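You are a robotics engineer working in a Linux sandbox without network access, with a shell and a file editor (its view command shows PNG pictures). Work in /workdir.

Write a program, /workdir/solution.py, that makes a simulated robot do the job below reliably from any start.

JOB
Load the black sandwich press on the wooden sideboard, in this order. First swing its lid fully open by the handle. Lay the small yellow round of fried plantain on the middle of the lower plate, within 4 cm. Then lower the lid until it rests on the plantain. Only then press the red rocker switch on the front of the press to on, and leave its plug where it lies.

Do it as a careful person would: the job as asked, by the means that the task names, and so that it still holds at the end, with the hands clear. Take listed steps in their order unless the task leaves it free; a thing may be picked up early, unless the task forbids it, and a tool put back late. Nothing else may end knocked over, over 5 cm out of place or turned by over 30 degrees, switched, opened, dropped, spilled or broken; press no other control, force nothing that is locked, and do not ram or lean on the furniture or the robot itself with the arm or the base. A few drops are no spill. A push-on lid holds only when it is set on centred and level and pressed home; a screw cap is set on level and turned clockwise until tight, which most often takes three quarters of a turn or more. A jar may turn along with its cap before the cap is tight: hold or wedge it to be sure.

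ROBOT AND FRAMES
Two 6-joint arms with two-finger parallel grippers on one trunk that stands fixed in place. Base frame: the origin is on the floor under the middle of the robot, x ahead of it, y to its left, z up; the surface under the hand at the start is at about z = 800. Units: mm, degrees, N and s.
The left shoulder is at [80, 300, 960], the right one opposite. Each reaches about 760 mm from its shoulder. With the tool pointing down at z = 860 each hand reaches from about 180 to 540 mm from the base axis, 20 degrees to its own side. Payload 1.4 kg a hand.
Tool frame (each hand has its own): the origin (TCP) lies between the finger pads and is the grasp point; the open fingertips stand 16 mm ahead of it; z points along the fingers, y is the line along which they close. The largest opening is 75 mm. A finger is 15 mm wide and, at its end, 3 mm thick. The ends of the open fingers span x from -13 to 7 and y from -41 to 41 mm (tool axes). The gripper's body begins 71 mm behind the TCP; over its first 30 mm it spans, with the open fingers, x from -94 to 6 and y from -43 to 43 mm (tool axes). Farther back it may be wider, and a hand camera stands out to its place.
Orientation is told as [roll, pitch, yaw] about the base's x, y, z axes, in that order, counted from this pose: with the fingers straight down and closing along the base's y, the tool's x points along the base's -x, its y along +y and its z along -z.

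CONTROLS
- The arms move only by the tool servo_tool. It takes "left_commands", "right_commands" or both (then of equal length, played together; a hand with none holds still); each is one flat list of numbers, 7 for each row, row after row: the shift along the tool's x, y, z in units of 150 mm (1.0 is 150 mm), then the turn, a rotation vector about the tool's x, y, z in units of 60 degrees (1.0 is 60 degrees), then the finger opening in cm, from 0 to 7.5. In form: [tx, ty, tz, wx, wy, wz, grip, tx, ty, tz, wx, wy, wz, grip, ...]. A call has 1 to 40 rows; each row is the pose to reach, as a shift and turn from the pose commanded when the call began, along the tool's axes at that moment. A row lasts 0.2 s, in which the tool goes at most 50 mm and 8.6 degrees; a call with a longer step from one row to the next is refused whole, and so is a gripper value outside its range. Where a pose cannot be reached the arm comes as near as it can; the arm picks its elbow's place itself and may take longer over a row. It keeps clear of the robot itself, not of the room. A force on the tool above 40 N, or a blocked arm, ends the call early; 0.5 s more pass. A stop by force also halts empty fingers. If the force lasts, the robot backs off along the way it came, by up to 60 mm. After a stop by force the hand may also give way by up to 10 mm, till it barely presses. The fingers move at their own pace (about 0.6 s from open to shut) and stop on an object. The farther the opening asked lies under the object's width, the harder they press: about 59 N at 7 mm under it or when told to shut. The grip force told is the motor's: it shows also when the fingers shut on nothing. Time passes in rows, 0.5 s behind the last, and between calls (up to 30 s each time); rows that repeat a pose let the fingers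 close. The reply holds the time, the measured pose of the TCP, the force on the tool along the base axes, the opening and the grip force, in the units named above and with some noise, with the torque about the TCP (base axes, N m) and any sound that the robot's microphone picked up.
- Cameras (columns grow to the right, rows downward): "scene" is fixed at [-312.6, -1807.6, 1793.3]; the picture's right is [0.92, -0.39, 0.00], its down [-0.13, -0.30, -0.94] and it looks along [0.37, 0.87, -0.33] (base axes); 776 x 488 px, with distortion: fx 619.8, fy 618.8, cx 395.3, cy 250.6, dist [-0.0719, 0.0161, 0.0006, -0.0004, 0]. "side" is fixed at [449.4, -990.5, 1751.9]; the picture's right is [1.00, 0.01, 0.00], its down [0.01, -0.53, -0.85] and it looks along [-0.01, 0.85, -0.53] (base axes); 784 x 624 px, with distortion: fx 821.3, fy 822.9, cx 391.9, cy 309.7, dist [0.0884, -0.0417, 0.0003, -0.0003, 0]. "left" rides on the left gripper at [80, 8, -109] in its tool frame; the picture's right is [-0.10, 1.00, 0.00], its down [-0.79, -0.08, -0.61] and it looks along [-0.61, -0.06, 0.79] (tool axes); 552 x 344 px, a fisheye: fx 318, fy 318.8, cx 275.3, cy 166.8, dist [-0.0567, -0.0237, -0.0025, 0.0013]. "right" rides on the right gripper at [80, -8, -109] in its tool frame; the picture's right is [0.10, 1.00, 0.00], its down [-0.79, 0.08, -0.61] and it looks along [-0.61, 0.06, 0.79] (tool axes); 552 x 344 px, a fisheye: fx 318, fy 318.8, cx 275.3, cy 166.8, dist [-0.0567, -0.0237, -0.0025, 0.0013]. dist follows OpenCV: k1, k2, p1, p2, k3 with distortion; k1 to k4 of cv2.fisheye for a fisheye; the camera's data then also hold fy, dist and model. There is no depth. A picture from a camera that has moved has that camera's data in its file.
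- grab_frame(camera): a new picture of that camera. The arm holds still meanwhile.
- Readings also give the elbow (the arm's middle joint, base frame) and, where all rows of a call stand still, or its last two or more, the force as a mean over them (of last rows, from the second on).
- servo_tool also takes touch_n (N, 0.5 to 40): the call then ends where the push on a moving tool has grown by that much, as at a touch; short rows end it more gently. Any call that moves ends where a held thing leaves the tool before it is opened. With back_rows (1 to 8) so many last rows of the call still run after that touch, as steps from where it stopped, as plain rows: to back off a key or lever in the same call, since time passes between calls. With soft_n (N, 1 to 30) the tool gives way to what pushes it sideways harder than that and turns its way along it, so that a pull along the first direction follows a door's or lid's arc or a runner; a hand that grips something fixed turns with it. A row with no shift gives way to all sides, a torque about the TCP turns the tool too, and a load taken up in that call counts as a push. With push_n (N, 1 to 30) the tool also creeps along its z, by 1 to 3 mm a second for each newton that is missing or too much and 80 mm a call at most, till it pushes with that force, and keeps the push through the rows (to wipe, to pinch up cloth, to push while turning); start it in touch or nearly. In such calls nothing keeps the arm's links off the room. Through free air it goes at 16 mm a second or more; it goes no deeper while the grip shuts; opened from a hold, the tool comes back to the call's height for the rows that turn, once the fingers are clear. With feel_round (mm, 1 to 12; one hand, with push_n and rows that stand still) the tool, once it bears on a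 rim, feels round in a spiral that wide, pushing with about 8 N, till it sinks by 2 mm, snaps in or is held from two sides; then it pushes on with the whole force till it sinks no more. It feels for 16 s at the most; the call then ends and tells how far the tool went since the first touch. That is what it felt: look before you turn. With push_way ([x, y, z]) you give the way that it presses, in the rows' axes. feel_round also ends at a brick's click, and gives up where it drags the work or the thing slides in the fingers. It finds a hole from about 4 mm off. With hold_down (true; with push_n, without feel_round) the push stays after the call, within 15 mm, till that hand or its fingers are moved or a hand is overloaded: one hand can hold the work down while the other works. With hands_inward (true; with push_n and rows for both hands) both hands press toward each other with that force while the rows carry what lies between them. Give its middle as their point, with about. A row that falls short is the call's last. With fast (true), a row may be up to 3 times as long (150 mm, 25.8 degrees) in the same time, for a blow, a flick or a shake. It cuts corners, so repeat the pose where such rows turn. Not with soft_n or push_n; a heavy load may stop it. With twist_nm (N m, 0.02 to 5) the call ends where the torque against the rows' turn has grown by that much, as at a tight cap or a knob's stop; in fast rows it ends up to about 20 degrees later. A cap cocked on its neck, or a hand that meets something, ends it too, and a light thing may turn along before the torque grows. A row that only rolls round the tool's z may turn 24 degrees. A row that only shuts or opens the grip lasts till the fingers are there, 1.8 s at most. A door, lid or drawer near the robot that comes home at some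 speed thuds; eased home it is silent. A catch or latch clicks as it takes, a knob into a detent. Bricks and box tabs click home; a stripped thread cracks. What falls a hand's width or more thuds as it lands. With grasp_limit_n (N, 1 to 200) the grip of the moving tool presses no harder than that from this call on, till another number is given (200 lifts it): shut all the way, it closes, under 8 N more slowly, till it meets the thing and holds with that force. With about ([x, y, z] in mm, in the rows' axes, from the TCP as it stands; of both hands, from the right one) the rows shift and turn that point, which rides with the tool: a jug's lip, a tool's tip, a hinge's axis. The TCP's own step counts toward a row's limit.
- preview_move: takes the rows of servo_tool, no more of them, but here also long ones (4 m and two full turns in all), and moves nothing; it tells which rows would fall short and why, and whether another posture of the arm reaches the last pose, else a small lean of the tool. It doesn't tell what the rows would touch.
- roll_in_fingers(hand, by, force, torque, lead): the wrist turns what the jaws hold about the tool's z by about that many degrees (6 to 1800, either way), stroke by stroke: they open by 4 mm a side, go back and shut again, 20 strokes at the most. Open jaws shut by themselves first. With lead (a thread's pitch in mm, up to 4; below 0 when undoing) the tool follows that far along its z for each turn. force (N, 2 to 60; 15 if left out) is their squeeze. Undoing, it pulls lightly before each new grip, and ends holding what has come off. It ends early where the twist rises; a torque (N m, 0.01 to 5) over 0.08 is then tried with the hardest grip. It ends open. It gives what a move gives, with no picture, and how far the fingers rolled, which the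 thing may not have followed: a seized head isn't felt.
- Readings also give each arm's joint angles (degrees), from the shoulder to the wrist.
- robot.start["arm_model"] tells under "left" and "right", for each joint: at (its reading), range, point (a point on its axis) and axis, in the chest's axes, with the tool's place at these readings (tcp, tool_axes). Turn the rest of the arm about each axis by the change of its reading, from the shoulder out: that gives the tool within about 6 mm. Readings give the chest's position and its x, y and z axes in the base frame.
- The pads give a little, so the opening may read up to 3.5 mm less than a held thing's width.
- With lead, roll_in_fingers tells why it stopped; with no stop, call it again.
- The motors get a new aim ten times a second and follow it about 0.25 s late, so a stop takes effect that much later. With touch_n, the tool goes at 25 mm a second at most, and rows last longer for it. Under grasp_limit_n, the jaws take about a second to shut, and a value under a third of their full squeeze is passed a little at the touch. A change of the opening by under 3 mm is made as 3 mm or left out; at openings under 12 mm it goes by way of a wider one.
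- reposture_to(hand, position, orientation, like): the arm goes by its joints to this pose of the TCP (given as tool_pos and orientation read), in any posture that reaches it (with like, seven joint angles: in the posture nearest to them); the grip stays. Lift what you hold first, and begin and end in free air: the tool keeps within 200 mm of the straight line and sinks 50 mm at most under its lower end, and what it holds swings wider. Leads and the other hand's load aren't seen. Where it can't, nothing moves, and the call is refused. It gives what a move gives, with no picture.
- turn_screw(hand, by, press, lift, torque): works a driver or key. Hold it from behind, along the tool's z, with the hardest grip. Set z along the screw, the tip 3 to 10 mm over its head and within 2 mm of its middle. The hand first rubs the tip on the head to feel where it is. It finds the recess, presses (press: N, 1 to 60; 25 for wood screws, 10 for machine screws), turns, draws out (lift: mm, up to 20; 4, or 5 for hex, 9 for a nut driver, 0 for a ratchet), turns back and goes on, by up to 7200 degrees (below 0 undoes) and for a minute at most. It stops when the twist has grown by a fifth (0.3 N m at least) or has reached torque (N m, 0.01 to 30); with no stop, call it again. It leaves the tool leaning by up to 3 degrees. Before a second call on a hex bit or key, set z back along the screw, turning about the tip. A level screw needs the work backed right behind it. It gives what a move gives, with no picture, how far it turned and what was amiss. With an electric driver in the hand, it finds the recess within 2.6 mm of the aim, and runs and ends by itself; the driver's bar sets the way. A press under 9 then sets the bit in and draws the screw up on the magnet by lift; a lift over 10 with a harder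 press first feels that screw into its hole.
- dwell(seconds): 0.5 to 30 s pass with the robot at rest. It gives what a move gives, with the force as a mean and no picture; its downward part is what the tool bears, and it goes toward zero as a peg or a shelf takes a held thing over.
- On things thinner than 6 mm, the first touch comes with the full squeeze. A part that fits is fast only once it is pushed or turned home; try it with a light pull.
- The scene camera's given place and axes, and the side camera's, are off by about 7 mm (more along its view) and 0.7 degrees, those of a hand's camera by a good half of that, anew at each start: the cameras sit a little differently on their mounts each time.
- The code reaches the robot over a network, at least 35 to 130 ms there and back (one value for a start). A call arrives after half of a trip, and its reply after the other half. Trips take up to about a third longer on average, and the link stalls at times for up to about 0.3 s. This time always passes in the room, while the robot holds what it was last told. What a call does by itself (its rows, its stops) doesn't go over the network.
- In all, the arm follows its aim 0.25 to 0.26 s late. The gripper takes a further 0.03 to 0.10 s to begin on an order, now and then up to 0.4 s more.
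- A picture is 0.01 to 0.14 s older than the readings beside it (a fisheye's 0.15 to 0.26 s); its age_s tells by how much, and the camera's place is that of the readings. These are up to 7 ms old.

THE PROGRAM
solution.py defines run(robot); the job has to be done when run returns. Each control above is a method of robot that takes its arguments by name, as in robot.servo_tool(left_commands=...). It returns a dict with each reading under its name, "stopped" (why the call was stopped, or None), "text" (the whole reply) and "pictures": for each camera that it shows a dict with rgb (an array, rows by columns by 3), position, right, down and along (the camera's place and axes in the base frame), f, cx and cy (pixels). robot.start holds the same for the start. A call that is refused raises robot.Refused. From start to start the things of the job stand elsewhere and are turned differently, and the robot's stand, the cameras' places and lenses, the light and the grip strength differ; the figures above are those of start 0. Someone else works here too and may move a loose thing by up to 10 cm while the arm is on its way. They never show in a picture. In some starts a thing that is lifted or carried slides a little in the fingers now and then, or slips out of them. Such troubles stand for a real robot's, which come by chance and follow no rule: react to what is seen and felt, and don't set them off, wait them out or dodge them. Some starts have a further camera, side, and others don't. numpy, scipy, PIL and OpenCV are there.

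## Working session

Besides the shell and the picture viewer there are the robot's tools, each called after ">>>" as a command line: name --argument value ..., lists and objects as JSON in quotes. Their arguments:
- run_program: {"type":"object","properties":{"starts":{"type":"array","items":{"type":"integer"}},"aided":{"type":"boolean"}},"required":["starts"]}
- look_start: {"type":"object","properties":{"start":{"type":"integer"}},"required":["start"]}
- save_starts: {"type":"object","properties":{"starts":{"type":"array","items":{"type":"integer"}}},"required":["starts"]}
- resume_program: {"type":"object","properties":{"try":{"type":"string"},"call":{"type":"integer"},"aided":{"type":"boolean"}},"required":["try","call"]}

Start 0 reads:
t: 0.0
left_tool_pos: [397.0, 300.9, 884.9]
left_orientation: [-0.5, 0.0, 0.0]
left_contact_force: [0.5, 0.3, -0.6]
left_torque: [-0.02, -0.01, -0.03]
left_opening: 75.0
left_gripper_force: 0.1
left_joint angles: [-0.3, 26.7, 0.0, 93.4, 59.9, 89.5, -0.3]
left_elbow: [198.9, 301.0, 1196.1]
right_tool_pos: [397.5, -299.1, 883.9]
right_orientation: [0.4, -0.1, 0.2]
right_contact_force: [0.1, -0.2, -0.3]
right_torque: [0.0, -0.01, 0.02]
right_opening: 75.0
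right_gripper_force: 0.1
right_joint angles: [-0.1, 26.8, 0.0, 93.3, 59.7, 89.6, -0.2]
right_elbow: [199.1, -300.0, 1196.1]
chest position: [0.0, -0.1, 960.1]
chest axes: [[1.0, 0.0, 0.0], [0.0, 1.0, 0.0], [0.0, 0.0, 1.0]]
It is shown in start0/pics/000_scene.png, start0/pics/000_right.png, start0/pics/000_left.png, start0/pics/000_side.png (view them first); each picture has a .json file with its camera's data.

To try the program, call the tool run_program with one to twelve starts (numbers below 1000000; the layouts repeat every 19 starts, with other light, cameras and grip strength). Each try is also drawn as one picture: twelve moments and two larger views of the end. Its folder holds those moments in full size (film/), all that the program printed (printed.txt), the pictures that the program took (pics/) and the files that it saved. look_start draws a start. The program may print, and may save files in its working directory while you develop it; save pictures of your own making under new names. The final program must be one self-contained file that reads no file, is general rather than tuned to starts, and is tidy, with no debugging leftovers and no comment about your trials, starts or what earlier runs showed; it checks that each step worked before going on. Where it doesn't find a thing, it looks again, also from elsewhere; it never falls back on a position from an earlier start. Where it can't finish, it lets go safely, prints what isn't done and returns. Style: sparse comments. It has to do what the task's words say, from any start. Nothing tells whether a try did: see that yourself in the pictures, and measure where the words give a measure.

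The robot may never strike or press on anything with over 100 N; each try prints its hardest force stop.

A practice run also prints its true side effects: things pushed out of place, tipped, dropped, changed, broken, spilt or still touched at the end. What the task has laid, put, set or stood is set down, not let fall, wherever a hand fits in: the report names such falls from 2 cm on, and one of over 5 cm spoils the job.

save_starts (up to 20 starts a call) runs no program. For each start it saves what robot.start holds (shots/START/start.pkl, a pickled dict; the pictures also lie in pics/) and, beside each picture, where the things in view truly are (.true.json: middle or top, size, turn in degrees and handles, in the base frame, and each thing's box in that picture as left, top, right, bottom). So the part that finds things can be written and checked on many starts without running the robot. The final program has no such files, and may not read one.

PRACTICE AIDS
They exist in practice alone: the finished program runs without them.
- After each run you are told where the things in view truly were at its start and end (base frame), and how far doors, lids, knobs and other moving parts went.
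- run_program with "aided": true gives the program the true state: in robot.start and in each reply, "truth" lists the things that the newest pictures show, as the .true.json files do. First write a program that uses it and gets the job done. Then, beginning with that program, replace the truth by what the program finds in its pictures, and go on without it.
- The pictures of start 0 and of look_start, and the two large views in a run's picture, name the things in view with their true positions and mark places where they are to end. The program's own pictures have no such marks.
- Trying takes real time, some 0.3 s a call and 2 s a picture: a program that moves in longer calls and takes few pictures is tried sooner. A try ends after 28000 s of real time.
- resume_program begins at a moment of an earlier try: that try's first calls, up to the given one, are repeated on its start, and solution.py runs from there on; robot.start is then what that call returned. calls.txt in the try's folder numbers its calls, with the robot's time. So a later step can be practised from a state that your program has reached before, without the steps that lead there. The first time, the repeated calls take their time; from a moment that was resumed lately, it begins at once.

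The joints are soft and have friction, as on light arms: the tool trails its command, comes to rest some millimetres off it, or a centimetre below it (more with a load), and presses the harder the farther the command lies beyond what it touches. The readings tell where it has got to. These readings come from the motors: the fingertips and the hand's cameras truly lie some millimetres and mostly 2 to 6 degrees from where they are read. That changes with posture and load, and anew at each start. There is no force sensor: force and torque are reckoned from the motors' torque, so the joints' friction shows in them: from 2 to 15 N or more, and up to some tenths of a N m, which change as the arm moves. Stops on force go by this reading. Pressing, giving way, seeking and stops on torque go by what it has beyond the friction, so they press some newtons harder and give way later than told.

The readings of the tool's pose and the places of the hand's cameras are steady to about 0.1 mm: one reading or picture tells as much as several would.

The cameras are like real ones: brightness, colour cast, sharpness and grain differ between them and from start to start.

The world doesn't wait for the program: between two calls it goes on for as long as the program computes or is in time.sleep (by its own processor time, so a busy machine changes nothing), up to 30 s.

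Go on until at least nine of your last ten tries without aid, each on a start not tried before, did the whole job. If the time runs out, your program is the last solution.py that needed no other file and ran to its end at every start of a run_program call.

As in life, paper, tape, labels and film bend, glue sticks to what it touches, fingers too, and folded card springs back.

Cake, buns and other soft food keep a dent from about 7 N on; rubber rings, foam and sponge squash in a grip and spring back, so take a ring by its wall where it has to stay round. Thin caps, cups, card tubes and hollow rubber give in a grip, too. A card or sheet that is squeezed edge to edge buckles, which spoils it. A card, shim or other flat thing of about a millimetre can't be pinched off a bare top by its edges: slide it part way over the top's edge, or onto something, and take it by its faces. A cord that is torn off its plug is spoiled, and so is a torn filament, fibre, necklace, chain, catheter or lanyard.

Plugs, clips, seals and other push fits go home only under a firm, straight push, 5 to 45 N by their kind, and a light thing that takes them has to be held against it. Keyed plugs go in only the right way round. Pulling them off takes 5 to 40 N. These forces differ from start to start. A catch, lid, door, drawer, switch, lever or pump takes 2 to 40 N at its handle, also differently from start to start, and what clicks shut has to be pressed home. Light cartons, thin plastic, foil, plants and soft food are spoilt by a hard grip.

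```bash
cd /workdir; ls -laR . | head -50; cat start0/pics/*.json
```

```text
.:
total 16
drwxr-xr-x  4 agent agent 4096 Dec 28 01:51 .
drwxr-xr-x 22 root  root  4096 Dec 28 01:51 ..
drwxr-xr-x  2 agent agent 4096 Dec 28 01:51 pics
drwxr-xr-x  3 agent agent 4096 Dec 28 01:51 start0

./pics:
total 8
drwxr-xr-x 2 agent agent 4096 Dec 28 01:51 .
drwxr-xr-x 4 agent agent 4096 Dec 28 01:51 ..

./start0:
total 12
drwxr-xr-x 3 agent agent 4096 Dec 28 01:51 .
drwxr-xr-x 4 agent agent 4096 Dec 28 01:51 ..
drwxr-xr-x 2 agent agent 4096 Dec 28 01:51 pics

./start0/pics:
total 1572
drwxr-xr-x 2 agent agent   4096 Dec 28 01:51 .
drwxr-xr-x 3 agent agent   4096 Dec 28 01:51 ..
-rw-r--r-- 1 agent agent    275 Jan  1  1970 000_left.json
-rw-r--r-- 1 agent agent 242269 Jan  1  1970 000_left.png
-rw-r--r-- 1 agent agent    270 Jan  1  1970 000_right.json
-rw-r--r-- 1 agent agent 274190 Jan  1  1970 000_right.png
-rw-r--r-- 1 agent agent    278 Jan  1  1970 000_scene.json
-rw-r--r-- 1 agent agent 512915 Jan  1  1970 000_scene.png
-rw-r--r-- 1 agent agent    273 Jan  1  1970 000_side.json
-rw-r--r-- 1 agent agent 545166 Jan  1  1970 000_side.png
{"position": [317.1, 310.0, 993.7], "right": [0.0962, 0.9953, -0.0091], "down": [0.7875, -0.0706, 0.6123], "along": [0.6087, -0.0661, -0.7907], "f": 318.0, "cx": 275.3, "cy": 166.8, "fy": 318.8, "dist": [-0.0567, -0.0237, -0.0025, 0.0013], "model": "fisheye", "age_s": 0.193}{"position": [317.3, -307.9, 994.5], "right": [-0.1009, 0.9948, 0.0064], "down": [0.7864, 0.0758, 0.6131], "along": [0.6095, 0.067, -0.79], "f": 318.0, "cx": 275.3, "cy": 166.8, "fy": 318.8, "dist": [-0.0567, -0.0237, -0.0025, 0.0013], "model": "fisheye", "age_s": 0.22}{"position": [-312.6, -1807.6, 1793.3], "right": [0.9223, -0.3865, 0.0], "down": [-0.1269, -0.3027, -0.9446], "along":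 [0.3651, 0.8712, -0.3282], "f": 619.8, "cx": 395.3, "cy": 250.6, "fy": 618.8, "dist": [-0.0719, 0.0161, 0.0006, -0.0004, 0], "model": "radial", "age_s": 0.029}{"position": [449.4, -990.5, 1751.9], "right": [0.9999, 0.0105, 0.0], "down": [0.0055, -0.525, -0.8511], "along": [-0.0089, 0.8511, -0.525], "f": 821.3, "cx": 391.9, "cy": 309.7, "fy": 822.9, "dist": [0.0884, -0.0417, 0.0003, -0.0003, 0], "model": "radial", "age_s": 0.018}
```

View /workdir/start0/pics/000_scene.png

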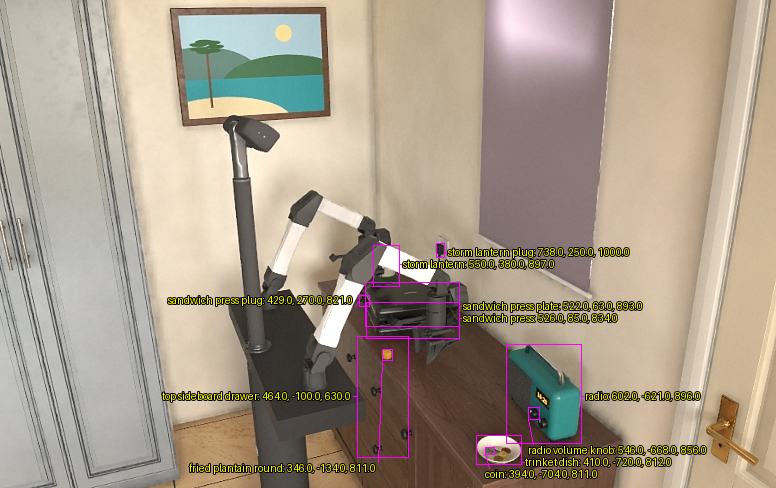

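View /workdir/start0/pics/000_side.png

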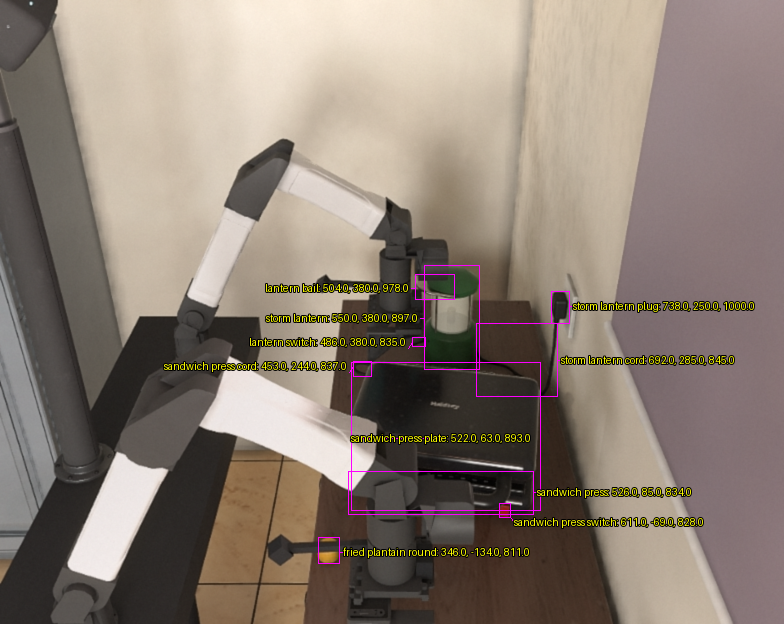

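View /workdir/start0/pics/000_left.png

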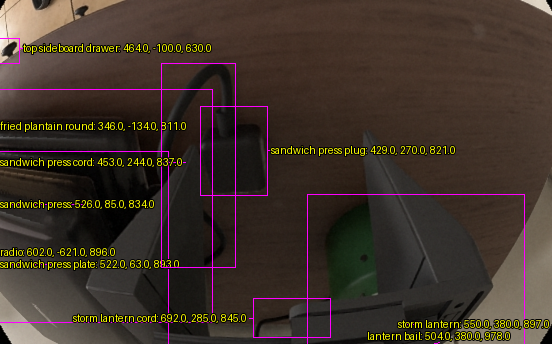

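View /workdir/start0/pics/000_right.png

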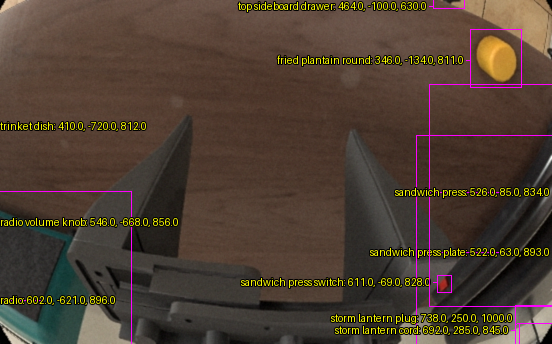

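>>> save_starts --starts '[0,1,2,3,4,5,6,7,8,9,10,11,12,13,14,15,16,17,18]'

```text
shots/0: start.pkl, pics/000_scene.true.json, pics/000_right.true.json, pics/000_left.true.json, pics/000_side.true.json
shots/1: start.pkl, pics/000_scene.true.json, pics/000_right.true.json, pics/000_left.true.json, pics/000_side.true.json
shots/2: start.pkl, pics/000_scene.true.json, pics/000_right.true.json, pics/000_left.true.json, pics/000_side.true.json
shots/3: start.pkl, pics/000_scene.true.json, pics/000_right.true.json, pics/000_left.true.json, pics/000_side.true.json
shots/4: start.pkl, pics/000_scene.true.json, pics/000_right.true.json, pics/000_left.true.json, pics/000_side.true.json
shots/5: start.pkl, pics/000_scene.true.json, pics/000_right.true.json, pics/000_left.true.json, pics/000_side.true.json
shots/6: start.pkl, pics/000_scene.true.json, pics/000_right.true.json, pics/000_left.true.json, pics/000_side.true.json
shots/7: start.pkl, pics/000_scene.true.json, pics/000_right.true.json, pics/000_left.true.json, pics/000_side.true.json
shots/8: start.pkl, pics/000_scene.true.json, pics/000_right.true.json, pics/000_left.true.json, pics/000_side.true.json
shots/9: start.pkl, pics/000_scene.true.json, pics/000_right.true.json, pics/000_left.true.json, pics/000_side.true.json
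shots/10: start.pkl, pics/000_scene.true.json, pics/000_right.true.json, pics/000_left.true.json, pics/000_side.true.json
shots/11: start.pkl, pics/000_scene.true.json, pics/000_right.true.json, pics/000_left.true.json
shots/12: start.pkl, pics/000_scene.true.json, pics/000_right.true.json, pics/000_left.true.json, pics/000_side.true.json
shots/13: start.pkl, pics/000_scene.true.json, pics/000_right.true.json, pics/000_left.true.json, pics/000_side.true.json
shots/14: start.pkl, pics/000_scene.true.json, pics/000_right.true.json, pics/000_left.true.json, pics/000_side.true.json
shots/15: start.pkl, pics/000_scene.true.json, pics/000_right.true.json, pics/000_left.true.json, pics/000_side.true.json
shots/16: start.pkl, pics/000_scene.true.json, pics/000_right.true.json, pics/000_left.true.json, pics/000_side.true.json
shots/17: start.pkl, pics/000_scene.true.json, pics/000_right.true.json, pics/000_left.true.json, pics/000_side.true.json
shots/18: start.pkl, pics/000_scene.true.json, pics/000_right.true.json, pics/000_left.true.json, pics/000_side.true.json
```

```bash
cd /workdir; ls shots/0 shots/0/pics; cat shots/0/pics/000_side.true.json; echo; python3 -c "
import pickle
s=pickle.load(open('shots/0/start.pkl','rb'))
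for k,v in s.items():
    if k=='pictures':
        for c,p in v.items(): print(c,{kk:(vv if kk!='rgb' else vv.shape) for kk,vv in p.items()})
    else: print(k,repr(v))
"; nproc; free -g; python3 -c "import cv2,scipy,numpy;print(cv2.__version__,scipy.__version__,numpy.__version__)"; pip list 2>/dev/null
```

```text
shots/0:
pics
start.pkl

shots/0/pics:
000_left.json
000_left.png
000_left.true.json
000_right.json
000_right.png
000_right.true.json
000_scene.json
000_scene.png
000_scene.true.json
000_side.json
000_side.png
000_side.true.json
{"time_s": 0.0, "things": [{"name": "sandwich press plate", "centre": [522.0, 63.0, 893.0], "handles": [[494.0, -95.0, 885.0]], "moves": "turns", "axis": [-0.98, 0.17, 0.0], "pivot": [547.0, 201.0, 871.0], "now": -0.0, "shut_open": [0.0, 100.0], "box": [351, 362, 540, 510]}, {"name": "fried plantain round", "centre": [346.0, -134.0, 811.0], "size": [32.0, 32.0, 22.0], "yaw": -71.0, "tilt": 0, "foot_top_z": [800.0, 822.0], "box": [318, 537, 339, 563]}, {"name": "sandwich press switch", "centre": [611.0, -69.0, 828.0], "handles": [[610.0, -71.0, 821.0]], "moves": "turns", "axis": [0.98, -0.17, 0.0], "pivot": [611.0, -67.0, 828.0], "now": -7.0, "shut_open": [-7.0, 7.0], "box": [499, 503, 510, 517]}, {"name": "sandwich press plug", "centre": [429.0, 270.0, 821.0], "size": [36.0, 40.0, 43.0], "yaw": -90.0, "tilt": 3, "foot_top_z": [799.0, 844.0]}, {"name": "sandwich press cord", "centre": [453.0, 244.0, 837.0], "corners": [[366.0, 266.0, 859.0], [557.0, 214.0, 814.0], [559.0, 223.0, 804.0], [366.0, 274.0, 840.0]], "top_z": 874.0, "box": [353, 361, 371, 376]}, {"name": "lantern switch", "centre": [486.0, 380.0, 835.0], "handles": [[479.0, 380.0, 833.0]], "moves": "turns", "axis": [0.0, 1.0, 0.0], "pivot": [498.0, 380.0, 840.0], "now": -0.0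, "shut_open": [0.0, 44.0], "box": [412, 337, 425, 346]}, {"name": "lantern bail", "centre": [504.0, 380.0, 978.0], "handles": [[481.0, 380.0, 982.0]], "moves": "turns", "axis": [0.0, -1.0, 0.0], "pivot": [550.0, 380.0, 970.0], "now": 0.1, "shut_open": [-80.0, 80.0], "box": [415, 274, 454, 299]}, {"name": "storm lantern", "centre": [550.0, 380.0, 897.0], "size": [104.0, 104.0, 195.0], "yaw": -90.0, "tilt": 0, "foot_top_z": [800.0, 995.0], "box": [424, 265, 479, 369]}, {"name": "sandwich press", "centre": [526.0, 85.0, 834.0], "size": [300.0, 263.0, 67.0], "yaw": -10.0, "tilt": 0, "foot_top_z": [800.0, 867.0], "box": [348, 471, 533, 514]}, {"name": "storm lantern cord", "centre": [692.0, 285.0, 845.0], "corners": [[602.0, 380.0, 820.0], [724.0, 239.0, 841.0], [727.0, 248.0, 927.0], [602.0, 380.0, 820.0]], "top_z": 970.0, "box": [476, 323, 557, 396]}, {"name": "top sideboard drawer", "centre": [464.0, -100.0, 630.0], "handles": [[308.0, -100.0, 660.0]], "moves": "slides", "axis": [-1.0, 0.0, 0.0], "now": 0.0, "shut_open": [0.0, 308.0]}, {"name": "storm lantern plug", "centre": [738.0, 250.0, 1000.0], "size": [36.0, 40.0, 43.0], "yaw": -90.0, "tilt": 90, "foot_top_z": [980.0, 1020.0], "box": [551, 291, 569, 323]}, {"name": "radio", "centre": [602.0, -621.0, 896.0], "size": [260.0, 86.0, 192.0], "yaw": -95.0, "tilt": 0, "foot_top_z": [800.0, 992.0], "handles": [[602.0, -621.0, 984.0]]}, {"name": "radio volume knob", "centre": [546.0, -668.0, 856.0], "handles": [[545.0, -668.0, 856.0]], "moves": "turns", "axis": [1.0, -0.09, 0.0], "pivot": [555.0, -669.0, 856.0], "now": 0.0, "shut_open": [0.0, 270.0]}, {"name": "coin", "centre": [394.0, -704.0, 811.0], "size": [24.0, 24.0, 2.0], "yaw": 129.0, "tilt": 9, "foot_top_z": [808.0, 814.0]}, {"name": "trinket dish", "centre": [410.0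, -720.0, 812.0], "size": [110.0, 110.0, 24.0], "yaw": 90.0, "tilt": 0, "foot_top_z": [800.0, 824.0]}]}
stopped None
text 't: 0.0\nleft_tool_pos: [397.0, 300.9, 884.9]\nleft_orientation: [-0.5, 0.0, 0.0]\nleft_contact_force: [0.5, 0.3, -0.6]\nleft_torque: [-0.02, -0.01, -0.03]\nleft_opening: 75.0\nleft_gripper_force: 0.1\nleft_joint angles: [-0.3, 26.7, 0.0, 93.4, 59.9, 89.5, -0.3]\nleft_elbow: [198.9, 301.0, 1196.1]\nright_tool_pos: [397.5, -299.1, 883.9]\nright_orientation: [0.4, -0.1, 0.2]\nright_contact_force: [0.1, -0.2, -0.3]\nright_torque: [0.0, -0.01, 0.02]\nright_opening: 75.0\nright_gripper_force: 0.1\nright_joint angles: [-0.1, 26.8, 0.0, 93.3, 59.7, 89.6, -0.2]\nright_elbow: [199.1, -300.0, 1196.1]\nchest position: [0.0, -0.1, 960.1]\nchest axes: [[1.0, 0.0, 0.0], [0.0, 1.0, 0.0], [0.0, 0.0, 1.0]]'
t 0.0
left_tool_pos [397.0, 300.9, 884.9]
left_orientation [-0.5, 0.0, 0.0]
left_contact_force [0.5, 0.3, -0.6]
left_torque [-0.02, -0.01, -0.03]
left_opening 75.0
left_gripper_force 0.1
left_joint angles [-0.3, 26.7, 0.0, 93.4, 59.9, 89.5, -0.3]
left_elbow [198.9, 301.0, 1196.1]
right_tool_pos [397.5, -299.1, 883.9]
right_orientation [0.4, -0.1, 0.2]
right_contact_force [0.1, -0.2, -0.3]
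right_torque [0.0, -0.01, 0.02]
right_opening 75.0
right_gripper_force 0.1
right_joint angles [-0.1, 26.8, 0.0, 93.3, 59.7, 89.6, -0.2]
right_elbow [199.1, -300.0, 1196.1]
chest position [0.0, -0.1, 960.1]
chest axes [[1.0, 0.0, 0.0], [0.0, 1.0, 0.0], [0.0, 0.0, 1.0]]
scene {'position': array([ -312.6, -1807.6,  1793.3]), 'right': array([ 0.9223, -0.3865,  0.    ]), 'down': array([-0.1269, -0.3027, -0.9446]), 'along': array([ 0.3651,  0.8712, -0.3282]), 'f': 619.8, 'cx': 395.3, 'cy': 250.6, 'fy': 618.8, 'dist': array([-0.0719,  0.0161,  0.0006, -0.0004,  0.    ]), 'model': 'radial', 'age_s': 0.029, 'rgb': (488, 776, 3)}
right {'position': array([ 317.3, -307.9,  994.5]), 'right': array([-0.1009,  0.9948,  0.0064]), 'down': array([0.7864, 0.0758, 0.6131]), 'along': array([ 0.6095,  0.067 , -0.79  ]), 'f': 318.0, 'cx': 275.3, 'cy': 166.8, 'fy': 318.8, 'dist': array([-0.0567, -0.0237, -0.0025,  0.0013]), 'model': 'fisheye', 'age_s': 0.22, 'rgb': (344, 552, 3)}
left {'position': array([317.1, 310. , 993.7]), 'right': array([ 0.0962,  0.9953, -0.0091]), 'down': array([ 0.7875, -0.0706,  0.6123]), 'along': array([ 0.6087, -0.0661, -0.7907]), 'f': 318.0, 'cx': 275.3, 'cy': 166.8, 'fy': 318.8, 'dist': array([-0.0567, -0.0237, -0.0025,  0.0013]), 'model': 'fisheye', 'age_s': 0.193, 'rgb': (344, 552, 3)}
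side {'position': array([ 449.4, -990.5, 1751.9]), 'right': array([0.9999, 0.0105, 0.    ]), 'down': array([ 0.0055, -0.525 , -0.8511]), 'along': array([-0.0089,  0.8511, -0.525 ]), 'f': 821.3, 'cx': 391.9, 'cy': 309.7, 'fy': 822.9, 'dist': array([ 0.0884, -0.0417,  0.0003, -0.0003,  0.    ]), 'model': 'radial', 'age_s': 0.018, 'rgb': (624, 784, 3)}
arm_model {'left': {'at': [-0.34, 26.71, 0.0, 93.39, 59.88, 89.54, -0.32], 'range': [[-148.0, 173.0], [-88.0, 118.0], [0.0, 0.0], [2.0, 175.0], [-88.0, 88.0], [2.0, 178.0], [-118.0, 118.0]], 'point': [[60.0, 300.0, -40.9], [80.0, 300.1, 0.0], [80.0, 300.1, 0.0], [198.6, 300.8, 235.8], [440.7, 302.2, 164.9], [480.2, 302.5, 90.9], [440.7, 302.0, 55.6]], 'axis': [[0.0, 0.0, -1.0], [-0.0059, 1.0, 0.0], [0.0, 0.0, 0.0], [-0.0059, 1.0, 0.0], [-0.0059, 1.0, 0.0], [1.0, 0.0059, 0.0003], [-0.0003, 0.008, 1.0]], 'slides': [False, False, False, False, False, False, False], 'tcp': [396.8, 300.9, -75.4], 'tool_axes': [[-1.0, -0.0002, -0.0003], [-0.0002, 1.0, -0.008], [0.0003, -0.008, -1.0]]}, 'right': {'at': [-0.06, 26.84, 0.0, 93.31, 59.75, 89.55, -0.21], 'range': [[-148.0, 173.0], [-88.0, 118.0], [0.0, 0.0], [2.0, 175.0], [-88.0, 88.0], [2.0, 178.0], [-118.0, 118.0]], 'point': [[60.0, -300.0, -40.9], [80.0, -300.0, 0.0], [80.0, -300.0, 0.0], [199.2, -300.1, 235.6], [441.2, -300.4, 164.4], [480.8, -300.4, 90.5], [441.4, -300.1, 55.1]], 'axis': [[0.0, 0.0, 1.0], [0.001, 1.0, 0.0], [0.0, 0.0, 0.0], [0.001, 1.0, 0.0], [0.001, 1.0, 0.0], [-1.0, 0.001, -0.0018], [0.0018, 0.0078, -1.0]], 'slides': [False, False, False, False, False, False, False], 'tcp': [397.6, -299.2, -76.0], 'tool_axes': [[-1.0, -0.0026, -0.0018], [-0.0026, 1.0, 0.0078], [0.0018, 0.0078, -1.0]]}}
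2
               total        used        free      shared  buff/cache   available
Mem:               3           0           3           0           0           3
Swap:              0           0           0
4.12.0 1.16.1 2.3.5
```

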